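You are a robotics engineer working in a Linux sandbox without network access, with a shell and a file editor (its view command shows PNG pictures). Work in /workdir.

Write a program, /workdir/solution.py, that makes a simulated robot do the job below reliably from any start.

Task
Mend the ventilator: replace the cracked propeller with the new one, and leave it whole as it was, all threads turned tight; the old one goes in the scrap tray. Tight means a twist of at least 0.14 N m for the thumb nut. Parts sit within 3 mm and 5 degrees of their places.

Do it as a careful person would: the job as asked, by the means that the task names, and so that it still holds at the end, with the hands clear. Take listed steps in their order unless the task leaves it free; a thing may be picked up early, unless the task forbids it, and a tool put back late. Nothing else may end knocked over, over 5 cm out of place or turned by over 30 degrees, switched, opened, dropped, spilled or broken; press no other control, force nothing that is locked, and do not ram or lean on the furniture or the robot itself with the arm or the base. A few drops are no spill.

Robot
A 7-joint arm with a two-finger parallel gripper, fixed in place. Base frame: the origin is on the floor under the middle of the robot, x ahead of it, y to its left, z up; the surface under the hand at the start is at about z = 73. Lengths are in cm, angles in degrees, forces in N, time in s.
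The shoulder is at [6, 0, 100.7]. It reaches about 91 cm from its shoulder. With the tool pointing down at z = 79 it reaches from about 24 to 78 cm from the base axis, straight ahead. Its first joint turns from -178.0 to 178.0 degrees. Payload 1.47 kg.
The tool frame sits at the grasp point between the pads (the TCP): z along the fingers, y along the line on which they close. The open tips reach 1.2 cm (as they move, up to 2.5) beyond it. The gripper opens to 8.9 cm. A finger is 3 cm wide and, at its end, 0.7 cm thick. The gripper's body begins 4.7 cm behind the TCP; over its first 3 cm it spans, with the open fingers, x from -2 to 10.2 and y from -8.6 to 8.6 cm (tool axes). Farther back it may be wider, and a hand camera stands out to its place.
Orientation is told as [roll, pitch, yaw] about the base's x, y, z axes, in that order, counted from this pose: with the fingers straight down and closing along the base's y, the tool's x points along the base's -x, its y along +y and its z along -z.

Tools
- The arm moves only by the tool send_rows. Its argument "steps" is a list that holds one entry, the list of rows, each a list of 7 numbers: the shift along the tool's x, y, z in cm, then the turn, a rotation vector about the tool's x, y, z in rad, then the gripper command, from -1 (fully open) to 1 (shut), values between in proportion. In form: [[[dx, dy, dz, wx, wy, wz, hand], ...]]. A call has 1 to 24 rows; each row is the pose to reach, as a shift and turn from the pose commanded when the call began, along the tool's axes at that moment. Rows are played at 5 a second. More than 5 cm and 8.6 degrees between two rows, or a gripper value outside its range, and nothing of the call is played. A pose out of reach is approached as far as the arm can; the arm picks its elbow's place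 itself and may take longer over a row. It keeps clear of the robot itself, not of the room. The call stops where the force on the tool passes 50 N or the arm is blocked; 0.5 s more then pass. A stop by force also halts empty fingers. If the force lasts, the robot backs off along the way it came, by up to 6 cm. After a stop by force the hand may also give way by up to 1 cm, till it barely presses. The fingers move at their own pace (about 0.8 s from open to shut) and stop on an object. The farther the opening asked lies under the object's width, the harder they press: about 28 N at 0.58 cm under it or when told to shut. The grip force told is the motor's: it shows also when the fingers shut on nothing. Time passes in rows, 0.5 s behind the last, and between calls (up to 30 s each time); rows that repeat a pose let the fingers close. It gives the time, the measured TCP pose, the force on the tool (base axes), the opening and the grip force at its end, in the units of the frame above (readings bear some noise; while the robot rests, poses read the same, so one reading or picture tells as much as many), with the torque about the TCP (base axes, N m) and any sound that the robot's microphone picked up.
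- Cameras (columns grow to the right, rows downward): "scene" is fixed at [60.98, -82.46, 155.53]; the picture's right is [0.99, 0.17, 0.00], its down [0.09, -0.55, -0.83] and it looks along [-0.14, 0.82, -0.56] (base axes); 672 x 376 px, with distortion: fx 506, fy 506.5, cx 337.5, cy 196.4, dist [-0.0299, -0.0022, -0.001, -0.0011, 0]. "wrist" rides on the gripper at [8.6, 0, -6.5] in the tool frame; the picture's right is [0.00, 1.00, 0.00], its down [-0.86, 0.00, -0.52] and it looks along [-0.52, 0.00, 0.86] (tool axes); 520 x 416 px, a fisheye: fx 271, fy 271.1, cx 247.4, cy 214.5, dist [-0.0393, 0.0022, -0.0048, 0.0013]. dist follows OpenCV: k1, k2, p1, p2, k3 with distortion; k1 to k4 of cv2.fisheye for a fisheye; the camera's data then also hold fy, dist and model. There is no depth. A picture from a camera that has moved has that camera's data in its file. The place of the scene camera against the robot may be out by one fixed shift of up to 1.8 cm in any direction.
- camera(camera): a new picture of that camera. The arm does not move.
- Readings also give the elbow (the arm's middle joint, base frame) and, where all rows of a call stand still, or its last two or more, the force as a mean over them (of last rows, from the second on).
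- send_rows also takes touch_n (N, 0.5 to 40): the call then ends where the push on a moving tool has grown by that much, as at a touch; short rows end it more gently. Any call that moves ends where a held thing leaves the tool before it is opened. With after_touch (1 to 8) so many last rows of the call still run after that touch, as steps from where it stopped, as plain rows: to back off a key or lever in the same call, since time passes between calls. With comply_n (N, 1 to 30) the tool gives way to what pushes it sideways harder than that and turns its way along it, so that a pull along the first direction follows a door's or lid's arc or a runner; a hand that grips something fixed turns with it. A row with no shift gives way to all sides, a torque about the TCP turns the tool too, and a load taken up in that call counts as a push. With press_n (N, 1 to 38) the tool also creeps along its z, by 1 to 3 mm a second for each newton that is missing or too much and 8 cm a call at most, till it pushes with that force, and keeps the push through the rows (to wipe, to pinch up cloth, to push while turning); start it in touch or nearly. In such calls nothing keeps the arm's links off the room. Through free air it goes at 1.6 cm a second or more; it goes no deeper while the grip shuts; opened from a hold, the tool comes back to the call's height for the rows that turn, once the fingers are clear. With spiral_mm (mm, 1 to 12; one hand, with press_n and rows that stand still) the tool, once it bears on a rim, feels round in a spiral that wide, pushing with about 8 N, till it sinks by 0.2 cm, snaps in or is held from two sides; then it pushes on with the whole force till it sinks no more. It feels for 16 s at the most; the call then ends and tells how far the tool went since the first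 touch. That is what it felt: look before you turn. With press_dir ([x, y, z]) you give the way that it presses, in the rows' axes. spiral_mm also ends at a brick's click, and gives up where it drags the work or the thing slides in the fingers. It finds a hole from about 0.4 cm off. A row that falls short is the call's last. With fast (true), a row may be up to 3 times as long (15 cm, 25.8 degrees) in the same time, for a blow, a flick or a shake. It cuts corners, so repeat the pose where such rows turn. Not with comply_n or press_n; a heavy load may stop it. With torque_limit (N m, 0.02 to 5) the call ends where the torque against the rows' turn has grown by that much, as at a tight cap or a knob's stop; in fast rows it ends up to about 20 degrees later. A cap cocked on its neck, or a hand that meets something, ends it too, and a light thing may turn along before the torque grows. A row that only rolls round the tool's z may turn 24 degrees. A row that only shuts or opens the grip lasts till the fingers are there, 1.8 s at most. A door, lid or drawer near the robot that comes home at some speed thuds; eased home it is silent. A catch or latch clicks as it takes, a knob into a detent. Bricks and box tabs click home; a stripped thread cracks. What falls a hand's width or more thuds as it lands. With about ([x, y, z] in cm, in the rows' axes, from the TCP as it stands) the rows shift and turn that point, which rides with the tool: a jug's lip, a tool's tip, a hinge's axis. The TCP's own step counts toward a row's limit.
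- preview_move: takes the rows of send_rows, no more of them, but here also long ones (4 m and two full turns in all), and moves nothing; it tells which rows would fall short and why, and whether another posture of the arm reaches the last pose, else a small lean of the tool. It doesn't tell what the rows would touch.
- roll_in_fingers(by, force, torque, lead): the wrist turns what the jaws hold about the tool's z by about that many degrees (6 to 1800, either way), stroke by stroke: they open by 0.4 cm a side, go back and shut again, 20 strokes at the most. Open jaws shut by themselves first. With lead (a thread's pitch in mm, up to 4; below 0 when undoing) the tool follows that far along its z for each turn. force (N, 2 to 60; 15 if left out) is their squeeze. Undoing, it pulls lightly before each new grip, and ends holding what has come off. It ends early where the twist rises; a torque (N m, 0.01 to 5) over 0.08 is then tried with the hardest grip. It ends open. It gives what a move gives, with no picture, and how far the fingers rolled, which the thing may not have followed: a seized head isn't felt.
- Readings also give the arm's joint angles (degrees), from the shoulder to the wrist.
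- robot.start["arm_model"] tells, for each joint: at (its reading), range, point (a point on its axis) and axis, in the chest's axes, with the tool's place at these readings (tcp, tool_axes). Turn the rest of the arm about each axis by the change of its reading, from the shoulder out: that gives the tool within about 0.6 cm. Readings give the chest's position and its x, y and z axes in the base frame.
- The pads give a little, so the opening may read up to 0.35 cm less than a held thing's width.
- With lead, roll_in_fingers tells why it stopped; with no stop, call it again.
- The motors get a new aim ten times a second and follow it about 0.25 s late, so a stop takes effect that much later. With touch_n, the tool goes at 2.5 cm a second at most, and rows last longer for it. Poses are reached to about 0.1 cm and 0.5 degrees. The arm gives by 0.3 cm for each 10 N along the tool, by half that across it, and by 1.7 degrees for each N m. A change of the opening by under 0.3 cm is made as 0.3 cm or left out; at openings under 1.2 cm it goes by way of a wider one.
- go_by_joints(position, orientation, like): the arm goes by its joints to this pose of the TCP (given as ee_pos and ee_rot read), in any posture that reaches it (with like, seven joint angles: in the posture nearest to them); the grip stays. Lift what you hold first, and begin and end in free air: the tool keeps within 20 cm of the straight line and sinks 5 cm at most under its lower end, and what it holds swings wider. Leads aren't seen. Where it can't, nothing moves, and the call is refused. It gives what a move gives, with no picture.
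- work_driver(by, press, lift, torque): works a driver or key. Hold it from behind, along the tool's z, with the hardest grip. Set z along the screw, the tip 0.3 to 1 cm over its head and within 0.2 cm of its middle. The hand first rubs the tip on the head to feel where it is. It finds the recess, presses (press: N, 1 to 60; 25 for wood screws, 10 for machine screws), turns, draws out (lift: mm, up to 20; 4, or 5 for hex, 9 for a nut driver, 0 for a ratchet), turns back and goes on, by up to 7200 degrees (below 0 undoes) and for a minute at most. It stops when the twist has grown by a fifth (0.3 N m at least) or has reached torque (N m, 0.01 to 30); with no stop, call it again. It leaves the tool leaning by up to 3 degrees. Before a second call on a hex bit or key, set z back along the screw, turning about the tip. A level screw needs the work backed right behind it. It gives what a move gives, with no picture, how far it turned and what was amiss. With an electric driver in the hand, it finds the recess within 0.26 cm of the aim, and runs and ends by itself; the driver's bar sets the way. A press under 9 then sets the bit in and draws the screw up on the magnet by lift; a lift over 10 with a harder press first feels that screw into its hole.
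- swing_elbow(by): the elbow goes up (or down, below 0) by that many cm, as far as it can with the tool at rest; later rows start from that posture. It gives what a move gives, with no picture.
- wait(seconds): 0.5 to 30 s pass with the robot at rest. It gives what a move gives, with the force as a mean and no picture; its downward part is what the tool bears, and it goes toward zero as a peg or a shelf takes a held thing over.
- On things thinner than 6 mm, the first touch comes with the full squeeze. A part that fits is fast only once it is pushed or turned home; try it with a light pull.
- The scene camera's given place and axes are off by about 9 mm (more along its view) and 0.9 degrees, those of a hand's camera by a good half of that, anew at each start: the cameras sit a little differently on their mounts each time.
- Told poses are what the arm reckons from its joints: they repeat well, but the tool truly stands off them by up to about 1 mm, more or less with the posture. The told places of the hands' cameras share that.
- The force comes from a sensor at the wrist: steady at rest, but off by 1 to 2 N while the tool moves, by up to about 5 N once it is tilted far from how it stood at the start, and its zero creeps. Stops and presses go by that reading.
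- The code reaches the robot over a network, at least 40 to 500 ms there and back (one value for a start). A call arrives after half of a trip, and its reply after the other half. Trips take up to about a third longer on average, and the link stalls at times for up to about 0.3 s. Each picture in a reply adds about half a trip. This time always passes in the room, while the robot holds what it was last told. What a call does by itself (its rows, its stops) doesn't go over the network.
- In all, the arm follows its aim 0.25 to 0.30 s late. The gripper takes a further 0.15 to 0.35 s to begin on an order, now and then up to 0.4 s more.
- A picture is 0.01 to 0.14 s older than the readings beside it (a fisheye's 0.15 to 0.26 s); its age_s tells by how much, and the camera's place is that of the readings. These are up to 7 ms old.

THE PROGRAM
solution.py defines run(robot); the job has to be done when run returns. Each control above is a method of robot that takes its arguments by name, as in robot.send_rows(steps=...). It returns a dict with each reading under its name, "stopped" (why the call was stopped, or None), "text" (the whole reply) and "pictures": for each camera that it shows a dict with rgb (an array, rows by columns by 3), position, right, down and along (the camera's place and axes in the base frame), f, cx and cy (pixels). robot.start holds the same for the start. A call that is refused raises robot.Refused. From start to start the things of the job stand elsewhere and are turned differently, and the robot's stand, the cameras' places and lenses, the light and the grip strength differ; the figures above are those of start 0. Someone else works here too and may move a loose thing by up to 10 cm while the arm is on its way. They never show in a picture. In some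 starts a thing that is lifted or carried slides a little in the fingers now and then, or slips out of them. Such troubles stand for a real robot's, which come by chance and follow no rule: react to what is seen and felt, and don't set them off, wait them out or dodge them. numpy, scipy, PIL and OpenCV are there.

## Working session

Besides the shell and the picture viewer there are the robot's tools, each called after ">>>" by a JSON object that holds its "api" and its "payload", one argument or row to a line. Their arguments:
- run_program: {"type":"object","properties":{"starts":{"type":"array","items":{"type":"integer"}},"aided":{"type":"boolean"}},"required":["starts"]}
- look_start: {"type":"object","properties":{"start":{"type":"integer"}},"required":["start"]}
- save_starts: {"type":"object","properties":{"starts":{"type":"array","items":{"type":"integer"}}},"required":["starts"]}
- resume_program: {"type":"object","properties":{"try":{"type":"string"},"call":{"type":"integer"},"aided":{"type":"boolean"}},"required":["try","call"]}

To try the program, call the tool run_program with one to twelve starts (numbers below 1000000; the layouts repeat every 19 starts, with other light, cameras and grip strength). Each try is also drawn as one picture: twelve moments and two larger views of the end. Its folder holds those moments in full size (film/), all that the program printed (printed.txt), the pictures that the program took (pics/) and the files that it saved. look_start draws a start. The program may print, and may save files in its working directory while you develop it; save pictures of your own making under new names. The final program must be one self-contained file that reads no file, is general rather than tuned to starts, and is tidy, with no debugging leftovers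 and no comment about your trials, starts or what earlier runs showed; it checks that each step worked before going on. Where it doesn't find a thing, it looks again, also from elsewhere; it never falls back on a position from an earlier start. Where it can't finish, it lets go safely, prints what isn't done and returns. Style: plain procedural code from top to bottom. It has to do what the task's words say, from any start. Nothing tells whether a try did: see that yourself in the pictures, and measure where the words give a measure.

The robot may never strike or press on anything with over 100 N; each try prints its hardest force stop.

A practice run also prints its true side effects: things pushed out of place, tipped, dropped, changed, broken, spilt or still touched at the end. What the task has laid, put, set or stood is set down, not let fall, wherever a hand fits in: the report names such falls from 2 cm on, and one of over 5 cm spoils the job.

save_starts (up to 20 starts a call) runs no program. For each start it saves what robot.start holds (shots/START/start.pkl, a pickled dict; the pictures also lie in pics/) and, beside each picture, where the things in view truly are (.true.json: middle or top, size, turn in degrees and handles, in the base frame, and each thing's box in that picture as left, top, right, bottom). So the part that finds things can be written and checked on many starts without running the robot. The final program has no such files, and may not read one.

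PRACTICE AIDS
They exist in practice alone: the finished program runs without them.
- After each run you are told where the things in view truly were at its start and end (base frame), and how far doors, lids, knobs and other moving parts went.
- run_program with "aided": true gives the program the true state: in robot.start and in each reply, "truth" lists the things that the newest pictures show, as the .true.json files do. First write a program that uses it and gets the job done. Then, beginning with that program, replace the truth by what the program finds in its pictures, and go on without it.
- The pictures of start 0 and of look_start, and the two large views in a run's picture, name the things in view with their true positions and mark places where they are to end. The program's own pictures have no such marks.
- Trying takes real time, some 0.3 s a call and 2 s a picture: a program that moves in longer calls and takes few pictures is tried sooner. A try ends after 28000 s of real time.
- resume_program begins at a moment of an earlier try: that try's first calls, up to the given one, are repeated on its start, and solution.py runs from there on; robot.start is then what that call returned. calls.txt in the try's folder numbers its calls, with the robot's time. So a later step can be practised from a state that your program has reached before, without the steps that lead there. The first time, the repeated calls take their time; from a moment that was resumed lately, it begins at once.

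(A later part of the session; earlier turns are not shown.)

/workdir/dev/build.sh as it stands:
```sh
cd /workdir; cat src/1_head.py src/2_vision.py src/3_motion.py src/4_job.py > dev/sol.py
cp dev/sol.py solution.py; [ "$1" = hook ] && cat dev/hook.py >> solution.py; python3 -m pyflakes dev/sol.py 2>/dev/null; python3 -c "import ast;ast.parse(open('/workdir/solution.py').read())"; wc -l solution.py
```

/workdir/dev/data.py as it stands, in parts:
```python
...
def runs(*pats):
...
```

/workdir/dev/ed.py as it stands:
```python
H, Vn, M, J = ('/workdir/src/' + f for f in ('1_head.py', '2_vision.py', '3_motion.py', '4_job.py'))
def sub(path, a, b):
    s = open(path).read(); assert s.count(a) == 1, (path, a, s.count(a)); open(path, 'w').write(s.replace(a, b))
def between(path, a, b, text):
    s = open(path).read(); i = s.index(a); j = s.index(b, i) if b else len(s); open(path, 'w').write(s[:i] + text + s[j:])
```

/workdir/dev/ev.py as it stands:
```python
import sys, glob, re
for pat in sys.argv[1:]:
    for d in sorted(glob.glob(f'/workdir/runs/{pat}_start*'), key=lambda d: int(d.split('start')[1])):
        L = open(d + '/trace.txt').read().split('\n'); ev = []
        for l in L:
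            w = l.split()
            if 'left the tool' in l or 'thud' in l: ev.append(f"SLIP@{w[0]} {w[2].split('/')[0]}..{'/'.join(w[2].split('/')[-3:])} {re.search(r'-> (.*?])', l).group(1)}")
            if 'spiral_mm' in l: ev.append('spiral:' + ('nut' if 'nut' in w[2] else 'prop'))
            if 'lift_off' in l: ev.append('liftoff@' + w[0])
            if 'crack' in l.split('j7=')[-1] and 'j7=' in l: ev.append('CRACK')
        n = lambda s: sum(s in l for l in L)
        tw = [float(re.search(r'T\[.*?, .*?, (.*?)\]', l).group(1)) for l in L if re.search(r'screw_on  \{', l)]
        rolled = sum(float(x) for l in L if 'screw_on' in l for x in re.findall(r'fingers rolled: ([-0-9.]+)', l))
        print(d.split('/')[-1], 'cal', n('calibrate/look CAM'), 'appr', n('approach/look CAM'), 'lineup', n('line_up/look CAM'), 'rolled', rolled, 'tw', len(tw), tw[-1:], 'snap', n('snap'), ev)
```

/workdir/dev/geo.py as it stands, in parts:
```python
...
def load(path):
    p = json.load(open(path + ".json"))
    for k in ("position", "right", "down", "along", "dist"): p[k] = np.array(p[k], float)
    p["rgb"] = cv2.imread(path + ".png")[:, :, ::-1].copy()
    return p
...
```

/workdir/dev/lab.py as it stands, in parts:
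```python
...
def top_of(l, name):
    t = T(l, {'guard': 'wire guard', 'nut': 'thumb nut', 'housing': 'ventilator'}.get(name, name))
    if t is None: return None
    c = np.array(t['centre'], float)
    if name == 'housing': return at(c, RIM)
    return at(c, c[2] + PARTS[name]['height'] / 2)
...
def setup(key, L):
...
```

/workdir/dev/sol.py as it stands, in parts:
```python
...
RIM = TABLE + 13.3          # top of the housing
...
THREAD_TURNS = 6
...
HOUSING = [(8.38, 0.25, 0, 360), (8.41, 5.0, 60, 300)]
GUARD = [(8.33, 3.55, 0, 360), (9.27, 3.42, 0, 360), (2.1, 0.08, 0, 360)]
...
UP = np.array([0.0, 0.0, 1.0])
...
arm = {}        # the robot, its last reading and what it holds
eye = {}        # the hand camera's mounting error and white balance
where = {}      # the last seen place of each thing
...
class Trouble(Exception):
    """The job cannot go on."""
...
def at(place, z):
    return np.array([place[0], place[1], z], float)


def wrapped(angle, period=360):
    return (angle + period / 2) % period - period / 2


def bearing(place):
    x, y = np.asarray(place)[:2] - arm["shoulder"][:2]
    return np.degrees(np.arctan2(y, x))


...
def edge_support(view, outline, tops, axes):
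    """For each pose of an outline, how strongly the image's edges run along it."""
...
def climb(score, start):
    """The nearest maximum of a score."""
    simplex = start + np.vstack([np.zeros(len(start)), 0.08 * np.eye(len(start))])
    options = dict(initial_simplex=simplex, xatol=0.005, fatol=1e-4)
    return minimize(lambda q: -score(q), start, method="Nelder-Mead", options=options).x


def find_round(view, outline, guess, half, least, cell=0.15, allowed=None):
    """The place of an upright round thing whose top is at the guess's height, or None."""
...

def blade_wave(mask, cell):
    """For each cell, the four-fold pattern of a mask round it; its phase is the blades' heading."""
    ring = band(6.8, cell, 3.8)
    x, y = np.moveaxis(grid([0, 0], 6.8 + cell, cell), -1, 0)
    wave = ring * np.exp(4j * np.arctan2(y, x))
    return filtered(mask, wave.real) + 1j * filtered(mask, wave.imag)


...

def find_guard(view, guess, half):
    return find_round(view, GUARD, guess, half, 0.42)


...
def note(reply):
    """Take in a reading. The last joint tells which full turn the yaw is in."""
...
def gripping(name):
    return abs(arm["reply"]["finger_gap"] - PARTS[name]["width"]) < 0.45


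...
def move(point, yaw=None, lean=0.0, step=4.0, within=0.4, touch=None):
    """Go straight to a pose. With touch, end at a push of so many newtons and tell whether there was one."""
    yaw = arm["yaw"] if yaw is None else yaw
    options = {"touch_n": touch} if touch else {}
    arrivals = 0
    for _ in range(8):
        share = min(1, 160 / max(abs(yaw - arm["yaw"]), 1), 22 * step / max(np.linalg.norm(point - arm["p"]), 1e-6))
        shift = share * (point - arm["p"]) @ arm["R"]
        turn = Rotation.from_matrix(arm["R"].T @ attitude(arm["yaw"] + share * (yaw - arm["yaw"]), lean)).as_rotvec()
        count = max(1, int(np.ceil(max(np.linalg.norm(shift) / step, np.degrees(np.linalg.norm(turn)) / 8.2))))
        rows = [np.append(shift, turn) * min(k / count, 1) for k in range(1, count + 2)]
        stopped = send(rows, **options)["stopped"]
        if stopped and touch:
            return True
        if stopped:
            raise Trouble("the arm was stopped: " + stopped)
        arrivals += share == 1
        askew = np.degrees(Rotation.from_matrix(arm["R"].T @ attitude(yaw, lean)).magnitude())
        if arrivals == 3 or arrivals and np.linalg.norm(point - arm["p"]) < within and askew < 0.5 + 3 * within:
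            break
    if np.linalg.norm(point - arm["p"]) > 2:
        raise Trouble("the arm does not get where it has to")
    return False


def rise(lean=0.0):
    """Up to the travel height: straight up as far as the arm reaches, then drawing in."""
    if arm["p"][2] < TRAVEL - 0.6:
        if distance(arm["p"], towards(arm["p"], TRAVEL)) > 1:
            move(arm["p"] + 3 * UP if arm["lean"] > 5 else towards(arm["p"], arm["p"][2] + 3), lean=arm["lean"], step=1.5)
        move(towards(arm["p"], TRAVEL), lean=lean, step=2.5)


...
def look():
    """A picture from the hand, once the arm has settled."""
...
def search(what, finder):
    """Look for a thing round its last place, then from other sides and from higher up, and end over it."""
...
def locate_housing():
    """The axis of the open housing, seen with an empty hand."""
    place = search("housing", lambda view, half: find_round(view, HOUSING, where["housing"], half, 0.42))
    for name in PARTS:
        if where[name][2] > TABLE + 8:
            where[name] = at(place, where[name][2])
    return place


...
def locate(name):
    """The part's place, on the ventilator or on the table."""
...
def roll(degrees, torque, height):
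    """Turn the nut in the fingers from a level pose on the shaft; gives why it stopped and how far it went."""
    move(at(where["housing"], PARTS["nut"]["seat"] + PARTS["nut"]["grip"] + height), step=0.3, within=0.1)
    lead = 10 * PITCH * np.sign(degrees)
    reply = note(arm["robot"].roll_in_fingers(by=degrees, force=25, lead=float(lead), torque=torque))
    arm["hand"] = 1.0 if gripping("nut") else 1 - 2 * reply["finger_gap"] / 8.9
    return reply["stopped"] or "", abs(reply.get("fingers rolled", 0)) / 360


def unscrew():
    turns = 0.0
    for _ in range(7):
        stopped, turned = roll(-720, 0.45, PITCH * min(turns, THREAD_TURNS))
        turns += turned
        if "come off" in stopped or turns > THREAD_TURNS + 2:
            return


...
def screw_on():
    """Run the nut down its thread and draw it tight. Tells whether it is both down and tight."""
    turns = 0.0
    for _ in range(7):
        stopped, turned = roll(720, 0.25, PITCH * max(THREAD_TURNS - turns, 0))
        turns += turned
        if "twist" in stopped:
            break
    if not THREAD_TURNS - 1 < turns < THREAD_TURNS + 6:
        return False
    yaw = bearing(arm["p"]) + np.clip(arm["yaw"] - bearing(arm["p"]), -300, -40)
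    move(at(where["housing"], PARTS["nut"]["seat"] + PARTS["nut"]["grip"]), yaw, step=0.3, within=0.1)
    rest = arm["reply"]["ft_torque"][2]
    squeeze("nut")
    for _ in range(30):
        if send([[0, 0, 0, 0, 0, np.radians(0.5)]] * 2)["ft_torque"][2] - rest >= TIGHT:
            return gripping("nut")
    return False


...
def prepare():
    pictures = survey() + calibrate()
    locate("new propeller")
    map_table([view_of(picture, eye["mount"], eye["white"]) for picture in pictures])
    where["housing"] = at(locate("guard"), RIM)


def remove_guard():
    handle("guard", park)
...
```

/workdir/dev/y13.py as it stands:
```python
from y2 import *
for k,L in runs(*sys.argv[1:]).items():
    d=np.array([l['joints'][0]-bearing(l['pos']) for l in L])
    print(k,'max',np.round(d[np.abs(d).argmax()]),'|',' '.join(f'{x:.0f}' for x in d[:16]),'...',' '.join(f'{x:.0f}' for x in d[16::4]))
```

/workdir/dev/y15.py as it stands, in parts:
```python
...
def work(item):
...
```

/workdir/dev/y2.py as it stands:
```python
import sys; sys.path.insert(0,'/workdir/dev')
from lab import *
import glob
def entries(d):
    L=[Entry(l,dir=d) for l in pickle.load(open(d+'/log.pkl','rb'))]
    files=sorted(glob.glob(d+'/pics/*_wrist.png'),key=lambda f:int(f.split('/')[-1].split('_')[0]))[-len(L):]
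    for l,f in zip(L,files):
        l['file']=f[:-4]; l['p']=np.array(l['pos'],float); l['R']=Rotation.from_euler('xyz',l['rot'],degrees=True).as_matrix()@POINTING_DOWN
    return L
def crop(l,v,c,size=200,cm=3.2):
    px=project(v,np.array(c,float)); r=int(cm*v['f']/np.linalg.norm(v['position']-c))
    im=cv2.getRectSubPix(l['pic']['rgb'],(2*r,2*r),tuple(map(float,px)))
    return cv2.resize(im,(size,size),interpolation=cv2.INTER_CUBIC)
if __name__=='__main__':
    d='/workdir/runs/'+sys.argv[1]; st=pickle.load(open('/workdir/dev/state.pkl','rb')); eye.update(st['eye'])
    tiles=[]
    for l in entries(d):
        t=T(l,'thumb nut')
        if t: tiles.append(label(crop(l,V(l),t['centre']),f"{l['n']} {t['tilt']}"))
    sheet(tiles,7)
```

```bash
cd /workdir/dev; cp -r ../src ../old/src_034; cat > e10.py <<'E'
from ed import *
sub(M, '''        if stopped:
            raise Trouble("the arm was stopped: " + stopped)
''', '''        if stopped:
            raise Trouble("the arm was stopped: " + stopped)
        if count > 2 and step >= 3:
            raise_elbow()
''')
sub(M, '''def rise(lean=0.0):''', '''def raise_elbow():
    """Long moves draw the elbow aside, till a joint meets its end; swing it back over the line to the work."""
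    if abs(wrapped(arm["reply"]["joint angles"][0] - bearing(arm["p"]))) > 25:
        note(arm["robot"].swing_elbow(by=30))


def rise(lean=0.0):''')
sub(Vn, '''def blade_wave(mask, cell):''', '''def fit_size(view, outline, place):
    """A large round thing's place with its apparent size left free, and how far it seems beyond that place."""
    ray = (place - view["position"]) / np.linalg.norm(place - view["position"])

    def support(q):
        return edge_support(view, outline, (at(q, place[2]) + 2 * q[2] * ray)[None], UP[None])[0]

    best = max((climb(support, np.append(place[:2], beyond)) for beyond in (-0.2, 0, 0.2)), key=support)
    return at(best, place[2]), 2 * best[2] * ray


def blade_wave(mask, cell):''')
sub(Vn, '''def find_guard(view, guess, half):''', '''def find_housing(view, guess, half):
    place = find_round(view, HOUSING, guess, half, 0.42)
    return None if place is None else fit_size(view, HOUSING, place)[0]


def find_guard(view, guess, half):''')
sub(J, '''lambda view, half: find_round(view, HOUSING, where["housing"], half, 0.42))''', '''lambda view, half: find_housing(view, where["housing"], half))''')
sub(J, '''    where["housing"] = at(locate("guard"), RIM)
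''', '''    where["housing"] = at(locate("guard"), RIM)
    view = look()
    eye["mount"][:3] -= view["axes"] @ fit_size(view, GUARD, where["guard"])[1]
''')
E
python3 e10.py; cd ..; sh dev/build.sh hook; cd dev; cat > y17.py <<'E'
from y11 import *
A=[]
for k,L in runs('023','024','034').items():
    m,white,miss,n=setup(k,L); E=[];F=[]
    for l in L:
        if 'locate_housing' in l['tag'] and l['truth'] and T(l,'ventilator'):
            t=top_of(l,'housing'); v=V(l); p=find_round(v,HOUSING,t+[0.33,-0.41,0],3,0.42)
            if p is not None: E.append((p-t)@l['R'][:,:2]); F.append((fit_size(v,HOUSING,p)[0]-t)@l['R'][:,:2])
    print(k,np.round(np.abs(E).max(),2),np.round(np.abs(F).max(),2),np.round(np.abs(np.array(E)-F).max(),2))
E
python3 y17.py; python3 - <<'E'
import re,glob,numpy as np
for d in sorted(glob.glob('/workdir/runs/034_*')+glob.glob('/workdir/runs/024_*')):
    L=open(d+'/trace.txt').read().split('\n'); out=[]
    P=lambda l: np.array(eval(re.search(r'-> (\[.*?\])',l).group(1)))
    for a,b in zip(L,L[1:]):
        if 'roll_in_fingers' in b and '->' in a: out.append(np.round((P(b)-P(a))[:2],2).tolist())
    print(d[-7:],out[:8])
E
```

```text
1137 solution.py
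023_start44 0.17 0.19 0.04
023_start45 0.1 0.1 0.02
023_start46 0.11 0.07 0.06
023_start47 0.04 0.06 0.04
023_start48 0.13 0.14 0.03
023_start49 0.11 0.13 0.11
023_start50 0.06 0.06 0.03
023_start51 0.09 0.12 0.07
023_start52 0.23 0.24 0.05
023_start53 0.09 0.1 0.02
023_start54 0.07 0.06 0.02
023_start55 0.09 0.08 0.15
024_start56 0.07 0.09 0.02
024_start57 0.08 0.07 0.03
024_start58 0.19 0.19 0.03
024_start59 0.06 0.07 0.04
024_start60 0.13 0.14 0.01
024_start61 0.15 0.15 0.03
034_start62 0.08 0.08 0.04
034_start63 0.22 0.19 0.07
034_start64 0.09 0.08 0.01
034_start65 0.1 0.11 0.03
034_start66 0.14 0.14 0.03
034_start67 0.12 0.13 0.01
034_start68 0.1 0.1 0.02
034_start69 0.15 0.15 0.01
034_start70 0.06 0.06 0.01
034_start71 0.15 0.15 0.06
034_start72 0.49 0.31 0.28
034_start73 0.08 0.07 0.05
start56 [[0.13, -0.06], [0.1, 0.01], [0.11, -0.04], [0.11, -0.05], [-0.02, -0.02], [0.05, -0.06], [0.0, -0.04]]
start57 [[-0.01, 0.02], [-0.01, -0.01], [0.0, -0.05], [0.08, 0.02], [-0.07, 0.02], [-0.03, -0.05], [0.01, 0.07]]
start58 [[0.15, -0.08], [0.08, -0.11], [0.11, -0.11], [0.07, -0.12], [0.08, -0.12], [0.07, -0.08], [-0.05, -0.14]]
start59 [[0.02, 0.09], [-0.04, 0.13], [-0.01, 0.06], [-0.02, 0.04], [-0.04, 0.03], [-0.02, 0.07]]
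start60 [[0.03, 0.04], [0.06, -0.05], [0.1, 0.08], [0.15, 0.0], [0.1, 0.06], [0.11, 0.09], [-0.04, -0.06], [-0.03, 0.02]]
start61 [[0.03, 0.0], [-0.05, 0.01], [0.11, -0.08], [-0.12, -0.03], [-0.16, -0.05], [-0.08, -0.09], [0.02, -0.05]]
start62 [[-0.03, 0.07], [-0.07, 0.1], [-0.02, 0.03], [0.0, -0.04], [-0.05, 0.01], [-0.01, 0.01], [-0.02, 0.0]]
start63 [[-0.06, -0.07], [-0.15, -0.05], [-0.13, -0.12], [0.01, -0.05], [-0.03, 0.02], [-0.08, -0.03], [0.03, -0.11]]
start64 [[-0.05, -0.02], [-0.1, -0.03], [0.04, 0.01]]
start65 [[0.08, 0.04], [0.14, 0.01], [0.09, 0.03], [0.05, -0.06], [0.11, 0.0], [0.06, 0.0], [0.09, -0.12], [0.03, -0.04]]
start66 [[-0.01, 0.0], [-0.02, 0.12], [-0.04, 0.11], [-0.01, 0.19], [-0.05, 0.12], [0.07, 0.12], [-0.07, 0.15]]
start67 [[0.08, 0.02], [0.06, 0.07], [0.1, -0.07], [0.05, 0.03], [0.09, 0.02], [-0.02, -0.02], [0.03, 0.0]]
start68 [[0.12, -0.04], [0.1, -0.02], [0.06, -0.02], [-0.03, 0.04], [0.17, -0.04], [0.03, -0.08], [0.16, -0.06], [0.02, -0.09]]
start69 [[0.1, -0.09], [0.07, 0.04], [0.01, -0.03], [0.08, 0.01], [0.05, 0.0], [0.06, -0.05]]
start70 [[-0.13, 0.06], [-0.1, 0.03], [-0.02, 0.04], [-0.01, 0.03], [-0.09, -0.01], [-0.11, 0.06], [-0.08, 0.08], [-0.03, 0.05]]
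start71 [[-0.06, 0.05], [-0.09, 0.14], [-0.12, 0.06], [-0.15, -0.01], [-0.16, 0.03], [-0.09, 0.0], [-0.04, -0.02], [0.05, -0.03]]
start72 [[-0.05, 0.19], [-0.01, 0.17], [-0.05, 0.23], [0.07, -0.33], [0.07, -0.23], [-0.01, -0.18], [0.05, -0.28], [0.07, -0.24]]
start73 [[-0.06, 0.04], [0.1, -0.04], [0.04, -0.03], [0.05, -0.01], [-0.01, -0.04], [-0.04, -0.03], [-0.01, 0.01]]
```

```bash
cd /workdir/dev; cat > e11.py <<'E'
from ed import *
sub(J, '''    """Turn the nut in the fingers from a level pose on the shaft; gives why it stopped and how far it went."""
''', '''    """Turn the nut in the fingers from a level pose on the shaft; gives why it stopped and how many turns it
    went. The hand centres itself on the nut as it rolls, and so tells where the shaft is."""
''')
sub(J, '''    arm["hand"] = 1.0 if gripping("nut") else 1 - 2 * reply["finger_gap"] / 8.9
''', '''    arm["hand"] = 1.0 if gripping("nut") else 1 - 2 * reply["finger_gap"] / 8.9
    where["housing"] = at(arm["p"], RIM)
''')
sub(J, '''        if "come off" in stopped or turns > THREAD_TURNS + 2:
''', '''        if "come off" in stopped or "hold nothing" in stopped or turns > THREAD_TURNS + 2:
''')
sub(J, '''        if "twist" in stopped:
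            break
''', '''        if "twist" in stopped or "hold nothing" in stopped:
            break
''')
E
python3 e11.py; cd ..; sh dev/build.sh hook; grep -h roll_in_fingers runs/0[123]*/trace.txt | sed 's/.*strokes: [0-9]*//; s/.*fingers rolled: [-0-9.]*//' | sed 's/[0-9.]\+/N/g' | sort | uniq -c
```

```text
1139 solution.py
    316 
     65  | stopped: it has come off its thread and is still held
      7  | stopped: the jaws are shut, and hold nothing
     61  | stopped: the twist at the wrist rose to the torque asked for
```

>>> {"api": "run_program", "payload": {
  "starts": [64,72,69,73,52,49],
  "aided": true
}}

```text
start 64: the program ran to its end; ended at 737 s after 268 calls; force stops 0; side effects: none; picture: runs/036_start64/film.png
truly, at the start (base frame, cm): ventilator middle [46.3, 33.2, 79.6], turned -46.0 degrees; new propeller middle [55.4, 7.8, 74.6], turned -171.0 degrees; thumb nut middle [46.3, 33.2, 86.1], turned -46.0 degrees; wire guard middle [46.3, 33.2, 87.5], turned -46.0 degrees; cracked propeller middle [46.3, 33.2, 83.4], turned -46.0 degrees; scrap top [25.7, 47.9, 73.4], turned -23.0 degrees; scrap tray middle [25.7, 47.9, 74.2], turned -23.0 degrees
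truly, at the end (base frame, cm): ventilator middle [46.2, 33.2, 79.6], turned -46.0 degrees; new propeller middle [46.2, 33.2, 83.4], turned 128.0 degrees; thumb nut middle [46.2, 33.2, 86.1], turned 17.0 degrees; wire guard middle [46.2, 33.2, 87.5], turned -46.0 degrees; cracked propeller middle [25.7, 48.0, 75.0], turned 44.0 degrees; scrap top [25.7, 47.9, 73.4], turned -23.0 degrees; scrap tray middle [25.7, 47.9, 74.2], turned -23.0 degrees
The ventilator is mended.

start 72: the program ran to its end; ended at 865 s after 269 calls; force stops 0; side effects: none; picture: runs/036_start72/film.png
truly, at the start (base frame, cm): ventilator middle [43.9, 36.0, 79.6], turned -46.0 degrees; new propeller middle [55.3, 11.1, 74.6], turned -117.0 degrees; thumb nut middle [43.9, 36.0, 86.1], turned -46.0 degrees; wire guard middle [43.9, 36.0, 87.5], turned -46.0 degrees; cracked propeller middle [43.9, 36.0, 83.4], turned -46.0 degrees; scrap top [21.9, 46.7, 73.4], turned -48.0 degrees
truly, at the end (base frame, cm): ventilator middle [43.9, 36.0, 79.6], turned -46.0 degrees; new propeller middle [43.9, 36.0, 83.4], turned -143.0 degrees; thumb nut middle [43.9, 36.0, 86.1], turned -167.0 degrees; wire guard middle [43.9, 36.0, 87.5], turned -46.0 degrees; cracked propeller middle [21.8, 46.7, 75.0], turned 43.0 degrees; scrap top [21.9, 46.7, 73.4], turned -48.0 degrees; scrap tray middle [21.9, 46.7, 74.2], turned -48.0 degrees
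The ventilator is mended.

start 69: the program ran to its end; ended at 735 s after 260 calls; force stops 0; side effects: none; picture: runs/036_start69/film.png
truly, at the start (base frame, cm): ventilator middle [44.2, 35.0, 79.6], turned -40.0 degrees; new propeller middle [60.1, 13.1, 74.6], turned 92.0 degrees; thumb nut middle [44.2, 35.0, 86.1], turned -40.0 degrees; wire guard middle [44.2, 35.0, 87.5], turned -40.0 degrees; cracked propeller middle [44.2, 35.0, 83.4], turned -40.0 degrees; scrap top [25.5, 52.1, 73.4], turned -47.0 degrees; scrap tray middle [25.5, 52.1, 74.2], turned -47.0 degrees
truly, at the end (base frame, cm): ventilator middle [44.2, 35.0, 79.6], turned -40.0 degrees; new propeller middle [44.1, 35.0, 83.4], turned 42.0 degrees; thumb nut middle [44.2, 35.0, 86.1], turned 27.0 degrees; wire guard middle [44.2, 35.0, 87.5], turned -40.0 degrees; cracked propeller middle [25.5, 52.1, 75.0], turned 46.0 degrees; scrap top [25.5, 52.1, 73.4], turned -47.0 degrees; scrap tray middle [25.5, 52.1, 74.2], turned -47.0 degrees
The ventilator is mended.

start 73: the program ran to its end; ended at 750 s after 305 calls; force stops 0; side effects: none; picture: runs/036_start73/film.png
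truly, at the start (base frame, cm): ventilator middle [38.5, 39.5, 79.6], turned -57.0 degrees; new propeller middle [52.3, 19.0, 74.6], turned 126.0 degrees; thumb nut middle [38.5, 39.5, 86.1], turned -57.0 degrees; wire guard middle [38.5, 39.5, 87.5], turned -57.0 degrees; cracked propeller middle [38.5, 39.5, 83.4], turned -57.0 degrees; scrap top [22.9, 61.0, 73.4], turned -46.0 degrees
truly, at the end (base frame, cm): ventilator middle [38.5, 39.5, 79.6], turned -57.0 degrees; new propeller middle [38.5, 39.6, 83.4], turned 118.0 degrees; thumb nut middle [38.5, 39.5, 86.1], turned 5.0 degrees; wire guard middle [38.5, 39.5, 87.5], turned -57.0 degrees; cracked propeller middle [22.8, 61.0, 75.0], turned -40.0 degrees; scrap top [22.9, 61.0, 73.4], turned -46.0 degrees
The ventilator is mended.

start 52: the program ran to its end; ended at 768 s after 268 calls; force stops 0; side effects: none; picture: runs/036_start52/film.png
truly, at the start (base frame, cm): ventilator middle [46.6, 31.3, 79.6], turned -24.0 degrees; new propeller middle [68.4, 6.8, 74.6], turned -139.0 degrees; thumb nut middle [46.6, 31.3, 86.1], turned -24.0 degrees; wire guard middle [46.6, 31.3, 87.5], turned -24.0 degrees; cracked propeller middle [46.6, 31.3, 83.4], turned -24.0 degrees; scrap top [29.1, 54.5, 73.4], turned -49.0 degrees; scrap tray middle [29.1, 54.5, 74.2], turned -49.0 degrees
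truly, at the end (base frame, cm): ventilator middle [46.6, 31.3, 79.6], turned -24.0 degrees; new propeller middle [46.6, 31.3, 83.4], turned -120.0 degrees; thumb nut middle [46.6, 31.3, 86.1], turned -155.0 degrees; wire guard middle [46.6, 31.3, 87.5], turned -24.0 degrees; cracked propeller middle [29.1, 54.7, 75.0], turned 38.0 degrees; scrap top [29.1, 54.5, 73.4], turned -49.0 degrees
The ventilator is mended.

start 49: the program ran to its end; ended at 730 s after 257 calls; force stops 0; side effects: none; picture: runs/036_start49/film.png
truly, at the start (base frame, cm): ventilator middle [44.5, 49.6, 79.6], turned -46.0 degrees; new propeller middle [69.0, 28.2, 74.6], turned 47.0 degrees; thumb nut middle [44.5, 49.6, 86.1], turned -46.0 degrees; wire guard middle [44.5, 49.6, 87.5], turned -46.0 degrees; cracked propeller middle [44.5, 49.6, 83.4], turned -46.0 degrees; scrap top [23.0, 67.3, 73.4], turned -15.0 degrees; scrap tray middle [23.0, 67.3, 74.2], turned -15.0 degrees
truly, at the end (base frame, cm): ventilator middle [44.6, 49.6, 79.6], turned -46.0 degrees; new propeller middle [44.6, 49.6, 83.4], turned 127.0 degrees; thumb nut middle [44.6, 49.6, 86.1], turned -172.0 degrees; wire guard middle [44.6, 49.6, 87.5], turned -47.0 degrees; cracked propeller middle [23.2, 67.4, 75.0], turned 44.0 degrees; scrap top [23.0, 67.3, 73.4], turned -15.0 degrees
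The ventilator is mended.
```

```bash
cd /workdir; python3 dev/ev.py 036 | cut -c1-200; python3 dev/y13.py 036; grep -c swing_elbow runs/036*/trace.txt; cd dev; cat > y18.py <<'E'
from y11 import *
for k,L in runs(*sys.argv[1:]).items():
    m,white,miss,n=setup(k,L); st=pickle.load(open(L[0]['dir']+'/state_remove_guard.pkl','rb')); eye.update(st['eye']); F=[];H=[]
    for l in L:
        if 'locate_housing' in l['tag'] and l['truth'] and T(l,'ventilator'):
            t=top_of(l,'housing'); v=V(l); p=find_round(v,HOUSING,t,3,0.42)
            if p is not None: q,d=fit_size(v,HOUSING,p); F.append([*((q-t)@l['R'][:,:2]),d[2]])
    print(k,f'miss {miss:.2f} trim',np.round(eye['mount'][:3]-m[:3],2),'housing',np.round(np.median(F,0),2),np.round(np.abs(F).max(0),2))
E
python3 y18.py 036
```

```text
036_start49 cal 10 appr 9 lineup 6 rolled 2112.0 tw 2 [0.24] snap 1 []
036_start52 cal 10 appr 9 lineup 6 rolled 2150.0 tw 2 [0.43] snap 1 []
036_start64 cal 10 appr 9 lineup 6 rolled 2161.0 tw 3 [0.36] snap 1 []
036_start69 cal 10 appr 9 lineup 6 rolled 2112.0 tw 3 [0.24] snap 1 []
036_start72 cal 10 appr 9 lineup 6 rolled 2150.0 tw 1 [0.23] snap 1 []
036_start73 cal 10 appr 14 lineup 7 rolled 2161.0 tw 2 [0.24] snap 1 []
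036_start49 max 39.0 | 0 1 1 1 10 18 24 19 39 22 14 5 2 -1 -1 5 ... 4 -14 -13 -5 -20 -21 -23 -11 -21
036_start52 max -173.0 | 3 -16 3 2 2 15 10 21 21 34 22 14 8 8 0 0 ... 2 -141 -173 -163 -146 -166 -133 -161 -135
036_start64 max -48.0 | 3 7 7 6 16 28 31 34 32 28 27 28 28 13 13 14 ... 17 -41 -46 -14 -23 -10 -18 -5 -25
036_start69 max 56.0 | 1 5 4 3 17 24 28 30 35 37 46 56 7 -5 -5 -3 ... -6 -22 -19 2 -6 -12 -1 -4 -25
036_start72 max -160.0 | 1 5 5 4 14 26 30 32 31 47 14 25 25 10 10 16 ... -1 -143 -144 -141 -146 -149 -154 -148 -149
036_start73 max -33.0 | 1 4 4 3 12 24 17 18 16 26 27 28 28 14 14 15 ... -14 -26 -23 -20 -21 -20 -31 -19 -29 -2 -25
runs/036_start49/trace.txt:4
runs/036_start52/trace.txt:17
runs/036_start64/trace.txt:16
runs/036_start69/trace.txt:15
runs/036_start72/trace.txt:23
runs/036_start73/trace.txt:16
036_start49 miss 0.94 trim [0.   0.02 0.12] housing [ 0.04  0.08 -0.03] [0.09 0.11 0.11]
036_start52 miss 0.29 trim [ 0.   -0.01 -0.1 ] housing [ 0.23 -0.01 -0.08] [0.31 0.15 0.1 ]
036_start64 miss 0.36 trim [-0.   -0.   -0.04] housing [-0.03  0.05 -0.03] [0.13 0.09 0.07]
036_start69 miss 0.23 trim [-0.   -0.   -0.04] housing [-0.04 -0.02 -0.  ] [0.08 0.1  0.05]
036_start72 miss 0.32 trim [-0.   -0.01 -0.09] housing [ 0.04 -0.1   0.15] [0.15 0.13 0.18]
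036_start73 miss 0.37 trim [-0.   -0.   -0.04] housing [-0.02  0.06 -0.02] [0.12 0.09 0.06]
```

View /workdir/runs/036_start72/film.png

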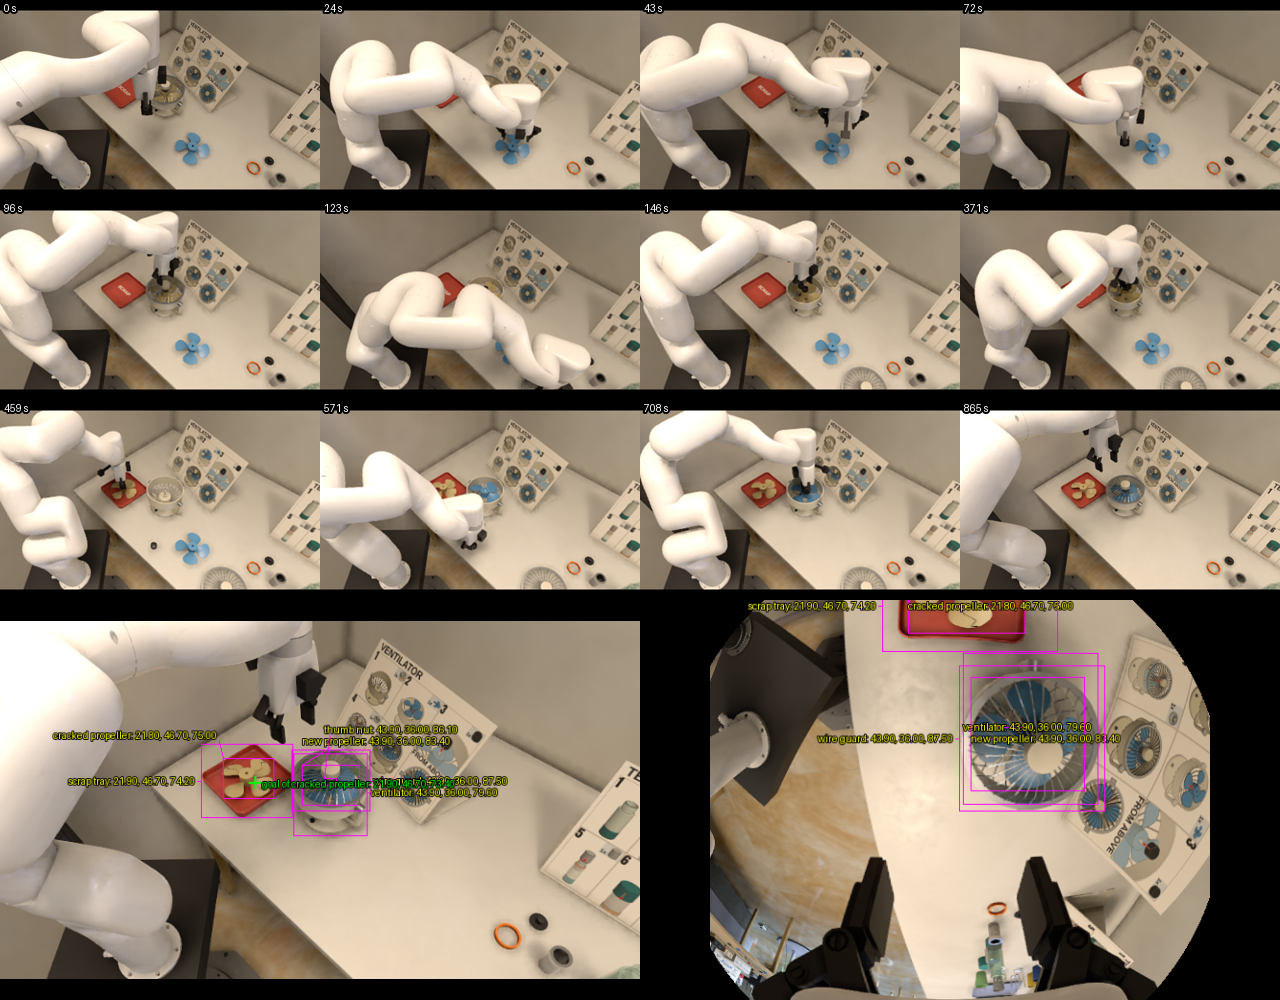

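```bash
cd /workdir; sed -i 's/ j7={r\[.joint angles.\]\[6\]} / j7={r["joint angles"][6]} J{[round(x) for x in r["joint angles"][:3]]}b{bearing(r["ee_pos"]):.0f} /' dev/hook.py; grep -n 'j7=' dev/hook.py | cut -c1-400; for s in 72 52; do grep -v "look wait" runs/036_start$s/trace.txt | awk '$1>=84 && $1<=112' | sed -e 's/F\[.*e1/e1/' | cut -c1-220; python3 - <<E
import pickle
for l in pickle.load(open('/workdir/runs/036_start$s/log.pkl','rb')):
    if 70<l['n']<125: print(l['n'],l['pos'],l['rot'][2],l['joints'])
E
done; head -5 runs/036_start72/calls.txt
```

```text
23:                self.f.write(f"{self.n} t{r['time']} {where} {name if name != 'send_rows' else ''} {a} -> {r['ee_pos']} {r['ee_rot']} F{r.get('mean force', r['contact_force'])} T{r['ft_torque']} g{r['finger_gap']} e{r['elbow'][2]:.0f} j7={r["joint angles"][6]} J{[round(x) for x in r["joint angles"][:3]]}b{bearing(r["ee_pos"]):.0f} {' | '.join(extra)[:200]}\n")
84 t148.5 step/remove_nut/handle/take/approach/move  {'touch_n': 3, 'n': 7, 'd': [-0.03, 0.03, 2.77]} -> [43.64, 36.03, 87.96] [0.1, 0.1, -44.8] e128 j7=-91.2 
85 t150.0 remove_nut/handle/take/unscrew/roll/move  {'n': 2, 'd': [-0.08, 0.04, 0.01]} -> [43.78, 35.95, 87.97] [0.1, 0.1, -44.8] e128 j7=-91.3 
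86 t215.8 step/remove_nut/handle/take/unscrew/roll roll_in_fingers {'by': -720, 'force': 25, 'lead': -1.25, 'torque': 0.45} -> [43.8, 36.06, 88.35] [-0.6, 0.5, -45.1] e127 j7=-86.5 fingers rolled: -720.0 | strokes: 5
87 t217.3 remove_nut/handle/take/unscrew/roll/move  {'n': 2, 'd': [-0.0, 0.0, 0.15]} -> [43.79, 36.06, 88.24] [-0.3, 0.2, -45.1] e127 j7=-86.1 
88 t282.4 step/remove_nut/handle/take/unscrew/roll roll_in_fingers {'by': -720, 'force': 25, 'lead': -1.25, 'torque': 0.45} -> [43.81, 36.04, 88.76] [0.0, 0.1, -45.0] e127 j7=-82.4 fingers rolled: -720.0 | strokes: 6
89 t284.0 remove_nut/handle/take/unscrew/roll/move  {'n': 3, 'd': [-0.0, -0.0, 0.31]} -> [43.82, 36.04, 88.44] [0.0, 0.1, -45.0] e127 j7=-82.2 
90 t349.2 step/remove_nut/handle/take/unscrew/roll roll_in_fingers {'by': -720, 'force': 25, 'lead': -1.25, 'torque': 0.45} -> [43.84, 36.0, 89.02] [0.5, 0.1, -44.2] e127 j7=-82.6 fingers rolled: -720.0 | strokes: 6
91 t350.9 remove_nut/handle/take/unscrew/roll/move  {'n': 3, 'd': [-0.0, -0.0, 0.32]} -> [43.87, 35.99, 88.7] [-0.2, 0.1, -44.2] e127 j7=-82.3 
92 t371.2 step/remove_nut/handle/take/unscrew/roll roll_in_fingers {'by': -720, 'force': 25, 'lead': -1.25, 'torque': 0.45} -> [43.9, 35.99, 89.35] [0.0, -0.3, 55.7] e126 j7=-175.6 fingers rolled: -280.0 | strokes: 3 | s
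93 t372.4 remove_nut/handle/take/squeeze/set_fingers/stay  {'n': 1, 'd': [0.0, 0.0, 0.0]} -> [43.89, 35.98, 89.33] [0.0, -0.3, 55.7] e126 j7=-175.6 
94 t373.9 step/remove_nut/handle/take/move  {'touch_n': 6, 'n': 2, 'd': [-0.0, -0.0, -0.12]} -> [43.89, 35.99, 89.42] [0.4, 0.0, 55.7] e126 j7=-175.9 
95 t375.7 step/remove_nut/handle/take/rise/move  {'n': 3, 'd': [0.0, 0.03, -4.58]} -> [43.89, 36.02, 94.03] [-0.3, 0.2, 55.7] e127 j7=-175.2 
96 t380.0 remove_nut/handle/park/set_down/travel/move  {'n': 13, 'd': [22.4, -8.3, 0.15]} -> [38.09, 12.79, 93.9] [0.3, 0.1, -39.9] e124 j7=-86.1 
97 t382.0 remove_nut/handle/park/set_down/travel/move/raise_elbow swing_elbow {'by': 30} -> [38.07, 12.87, 93.94] [0.1, 0.1, -39.7] e129 j7=-109.9 out of reach, approached as far as the arm can: row 1
98 t384.3 step/remove_nut/handle/park/set_down/move  {'n': 6, 'd': [-0.09, -0.01, 13.49]} -> [38.15, 12.74, 80.46] [-0.1, -0.1, -40.2] e130 j7=-112.4 
99 t385.8 step/remove_nut/handle/park/set_down/move/raise_elbow swing_elbow {'by': 30} -> [38.17, 12.75, 80.49] [-0.1, 0.0, -40.2] e130 j7=-112.4 out of reach, approached as far as the arm can: row 1
100 t388.6 step/remove_nut/handle/park/set_down/move  {'touch_n': 2.5, 'n': 8, 'd': [0.09, 0.04, 3.34]} -> [38.12, 12.89, 77.14] [0.0, 0.0, -40.2] e130 j7=-119.8 
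101 t391.1 step/remove_nut/handle/park/set_down/move  {'touch_n': 2.5, 'n': 13, 'd': [-0.04, -0.04, 2.39]} -> [38.13, 12.87, 76.08] [0.0, 0.0, -40.2] e130 j7=-123.4 stopped in row 8: the force on the tool changed by as m
102 t392.7 handle/park/set_down/let_go/set_fingers/stay  {'n': 1, 'd': [0.0, 0.0, 0.0]} -> [38.13, 12.87, 76.08] [-0.1, 0.0, -40.2] e130 j7=-123.4 
103 t394.6 remove_nut/handle/park/set_down/let_go/move  {'n': 4, 'd': [0.0, -0.0, -2.5]} -> [38.1, 12.88, 78.6] [0.0, 0.0, -40.2] e130 j7=-115.6 
104 t397.3 handle/park/set_down/let_go/rise/move  {'n': 8, 'd': [0.0, -0.0, -15.4]} -> [38.04, 12.83, 93.94] [0.2, 0.0, -39.8] e129 j7=-104.2 
105 t400.5 step/scrap_cracked_propeller/locate_tray/search/travel/move  {'n': 10, 'd': [34.2, 16.81, -0.0]} -> [22.57, 47.7, 94.06] [-0.1, 0.0, -39.8] e129 j7=-72.9 
106 t401.8 step/scrap_cracked_propeller/locate_tray/search/travel/move/raise_elbow swing_elbow {'by': 30} -> [22.68, 47.68, 94.05] [-0.1, 0.0, -39.9] e129 j7=-73.0 out of reach, approached as far as the arm can: row 1
108 step/scrap_cracked_propeller/locate_tray/search/look CAM ventilator [43.9, 36.0, 79.6] -46.0 0; new [55.3, 11.1, 74.6] -117.0 0; thumb [38.1, 12.8, 74.0] 139.0 0; wire [65.9, -6.9, 75.2] -66.0 0; cracked [43.9, 36.0,
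109 t406.6 step/scrap_cracked_propeller/locate_housing/search/travel/move  {'n': 7, 'd': [-23.78, 4.64, 0.04]} -> [43.9, 36.0, 94.01] [-0.1, 0.1, -39.9] e128 j7=-104.3 
110 t407.9 step/scrap_cracked_propeller/locate_housing/search/travel/move/raise_elbow swing_elbow {'by': 30} -> [43.89, 35.99, 94.0] [-0.1, 0.0, -39.9] e128 j7=-104.3 out of reach, approached as far as the arm can: row 1
112 step/scrap_cracked_propeller/locate_housing/search/look CAM ventilator [43.9, 36.0, 79.6] -46.0 0; new [55.3, 11.1, 74.6] -117.0 0; thumb [38.1, 12.8, 74.0] 139.0 0; wire [65.9, -6.9, 75.2] -66.0 0; cracked [43.9, 36
79 [43.84, 36.22, 93.78] -44.8 [42.6, 11.8, 1.3, 107.3, -0.6, 61.1, -91.0]
81 [43.84, 36.22, 93.78] -44.8 [42.6, 11.8, 1.3, 107.3, -0.6, 61.1, -91.0]
108 [22.68, 47.68, 94.05] -39.9 [-82.9, -9.2, 152.1, 111.5, 4.9, 60.6, -73.0]
112 [43.89, 35.99, 94.0] -39.9 [-99.6, -14.6, 139.6, 107.1, 10.7, 62.1, -104.3]
114 [43.89, 35.99, 94.0] -39.9 [-99.6, -14.6, 139.6, 107.1, 10.7, 62.1, -104.3]
119 [43.79, 35.99, 93.97] -79.5 [-94.9, -15.6, 134.4, 107.3, 12.7, 62.3, -66.0]
121 [43.79, 36.0, 93.97] -79.5 [-94.9, -15.6, 134.4, 107.3, 12.7, 62.3, -66.0]
84 t185.5 step/remove_nut/handle/take/unscrew/roll roll_in_fingers {'by': -720, 'force': 25, 'lead': -1.25, 'torque': 0.45} -> [46.47, 31.36, 88.17] [0.3, -0.5, -50.0] e128 j7=-88.2 fingers rolled: -720.0 | strokes: 5
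85 t186.7 remove_nut/handle/take/unscrew/roll/move  {'n': 2, 'd': [-0.0, 0.0, -0.03]} -> [46.47, 31.36, 88.17] [0.2, 0.0, -50.0] e128 j7=-88.7 
86 t251.0 step/remove_nut/handle/take/unscrew/roll roll_in_fingers {'by': -720, 'force': 25, 'lead': -1.25, 'torque': 0.45} -> [46.47, 31.38, 88.51] [-0.4, -0.7, -50.3] e128 j7=-85.8 fingers rolled: -720.0 | strokes: 5
87 t252.2 remove_nut/handle/take/unscrew/roll/move  {'n': 2, 'd': [0.0, 0.0, 0.06]} -> [46.46, 31.37, 88.49] [0.0, -0.1, -50.3] e128 j7=-86.5 
88 t316.3 step/remove_nut/handle/take/unscrew/roll roll_in_fingers {'by': -720, 'force': 25, 'lead': -1.25, 'torque': 0.45} -> [46.5, 31.31, 88.83] [-0.1, -0.3, -50.0] e128 j7=-86.1 fingers rolled: -720.0 | strokes: 5
89 t317.5 remove_nut/handle/take/unscrew/roll/move  {'n': 2, 'd': [0.0, 0.0, 0.13]} -> [46.51, 31.33, 88.71] [-0.2, -0.3, -50.0] e128 j7=-86.1 
90 t337.9 step/remove_nut/handle/take/unscrew/roll roll_in_fingers {'by': -720, 'force': 25, 'lead': -1.25, 'torque': 0.45} -> [46.49, 31.32, 89.36] [0.0, -0.3, 50.2] e127 j7=-175.8 fingers rolled: -280.0 | strokes: 3 | 
91 t338.8 remove_nut/handle/take/squeeze/set_fingers/stay  {'n': 1, 'd': [0.0, 0.0, 0.0]} -> [46.48, 31.32, 89.35] [0.0, -0.3, 50.2] e127 j7=-175.8 
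92 t340.0 step/remove_nut/handle/take/move  {'touch_n': 6, 'n': 2, 'd': [-0.0, -0.0, -0.1]} -> [46.49, 31.27, 89.46] [0.0, -0.3, 50.2] e127 j7=-175.9 
93 t341.4 step/remove_nut/handle/take/rise/move  {'n': 3, 'd': [-0.02, 0.0, -4.54]} -> [46.53, 31.35, 94.0] [0.1, 0.2, 50.2] e127 j7=-175.3 
94 t344.2 remove_nut/handle/park/set_down/travel/move  {'n': 10, 'd': [16.27, 18.6, 0.09]} -> [21.82, 30.74, 93.99] [-0.1, -0.2, 5.0] e128 j7=-102.1 
95 t345.5 remove_nut/handle/park/set_down/travel/move/raise_elbow swing_elbow {'by': 30} -> [21.8, 30.73, 93.95] [-0.2, -0.2, 5.1] e129 j7=-111.7 out of reach, approached as far as the arm can: row 1
96 t347.5 step/remove_nut/handle/park/set_down/move  {'n': 6, 'd': [0.02, 0.07, 13.5]} -> [21.87, 30.79, 80.48] [-0.1, 0.2, 4.9] e130 j7=-116.5 
97 t348.6 step/remove_nut/handle/park/set_down/move/raise_elbow swing_elbow {'by': 30} -> [21.86, 30.8, 80.51] [-0.1, 0.2, 5.0] e130 j7=-116.5 out of reach, approached as far as the arm can: row 1
98 t351.0 step/remove_nut/handle/park/set_down/move  {'touch_n': 2.5, 'n': 8, 'd': [0.03, -0.03, 3.36]} -> [21.76, 30.69, 77.14] [0.2, -0.1, 4.9] e130 j7=-123.8 
99 t353.4 step/remove_nut/handle/park/set_down/move  {'touch_n': 2.5, 'n': 13, 'd': [-0.06, 0.05, 2.39]} -> [21.81, 30.81, 75.87] [0.3, -0.1, 4.9] e130 j7=-128.9 stopped in row 9: the force on the tool changed by as much
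100 t354.8 handle/park/set_down/let_go/set_fingers/stay  {'n': 1, 'd': [0.0, 0.0, 0.0]} -> [21.79, 30.79, 75.87] [0.1, 0.1, 4.9] e130 j7=-129.1 
101 t356.4 remove_nut/handle/park/set_down/let_go/move  {'n': 4, 'd': [0.0, 0.0, -2.5]} -> [21.81, 30.79, 78.35] [0.2, 0.1, 4.9] e130 j7=-120.4 
102 t358.8 handle/park/set_down/let_go/rise/move  {'n': 8, 'd': [0.03, 0.05, -15.65]} -> [21.76, 30.86, 94.02] [-0.2, 0.0, 4.9] e129 j7=-107.4 
103 t360.9 step/scrap_cracked_propeller/locate_tray/search/travel/move  {'n': 7, 'd': [-8.97, 23.87, -0.06]} -> [28.61, 55.47, 93.87] [-0.3, 0.0, 4.9] e123 j7=-129.2 
104 t362.2 step/scrap_cracked_propeller/locate_tray/search/travel/move/raise_elbow swing_elbow {'by': 30} -> [28.61, 55.42, 93.94] [-0.2, 0.0, 4.9] e124 j7=-125.3 out of reach, approached as far as the arm can: row 1
106 step/scrap_cracked_propeller/locate_tray/search/look CAM ventilator [46.6, 31.3, 79.6] -24.0 0; new [68.4, 6.8, 74.6] -139.0 0; thumb [21.8, 30.8, 74.0] -152.0 0; wire [71.5, -13.1, 75.2] -44.0 0; cracked [46.6, 31.3
107 t366.3 step/scrap_cracked_propeller/locate_housing/search/travel/move  {'n': 8, 'd': [-15.75, -25.53, 0.01]} -> [46.57, 31.27, 93.97] [0.0, 0.0, 4.9] e128 j7=-154.1 
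108 t367.3 step/scrap_cracked_propeller/locate_housing/search/travel/move/raise_elbow swing_elbow {'by': 30} -> [46.55, 31.31, 93.96] [0.0, 0.0, 4.9] e128 j7=-154.1 out of reach, approached as far as the arm can: row 1
110 step/scrap_cracked_propeller/locate_housing/search/look CAM ventilator [46.6, 31.3, 79.6] -24.0 0; new [68.4, 6.8, 74.6] -139.0 0; thumb [21.8, 30.8, 74.0] -152.0 0; wire [71.5, -13.1, 75.2] -44.0 0; cracked [46.6, 3
112 step/scrap_cracked_propeller/look CAM ventilator [46.6, 31.3, 79.6] -24.0 0; new [68.4, 6.8, 74.6] -139.0 0; thumb [21.8, 30.8, 74.0] -152.0 0; wire [71.5, -13.1, 75.2] -44.0 0; cracked [46.6, 31.3, 83.4] -24.0 0; ve
76 [46.82, 32.16, 94.03] -50.0 [41.0, 10.6, -3.0, 108.4, 0.5, 60.8, -92.1]
78 [46.83, 32.13, 94.05] -50.0 [41.0, 10.6, -3.0, 108.4, 0.5, 60.8, -92.1]
106 [28.62, 55.41, 93.92] 4.9 [-91.0, -28.9, 152.6, 85.9, 13.7, 68.8, -125.4]
110 [46.55, 31.31, 93.96] 4.9 [-103.2, -12.4, 138.0, 109.9, 9.5, 61.2, -154.1]
112 [46.55, 31.31, 93.96] 4.9 [-103.2, -12.4, 138.0, 109.9, 9.5, 61.2, -154.1]
117 [46.36, 31.44, 94.03] -58.0 [-95.2, -14.2, 129.2, 109.8, 12.5, 61.7, -93.2]
119 [46.36, 31.43, 94.03] -58.0 [-95.2, -14.2, 129.2, 109.8, 12.5, 61.7, -93.2]
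1 1.4 s send_rows
2 3.7 s go_by_joints
3 5.2 s send_rows
4 6.8 s wait
5 7.4 s camera
```

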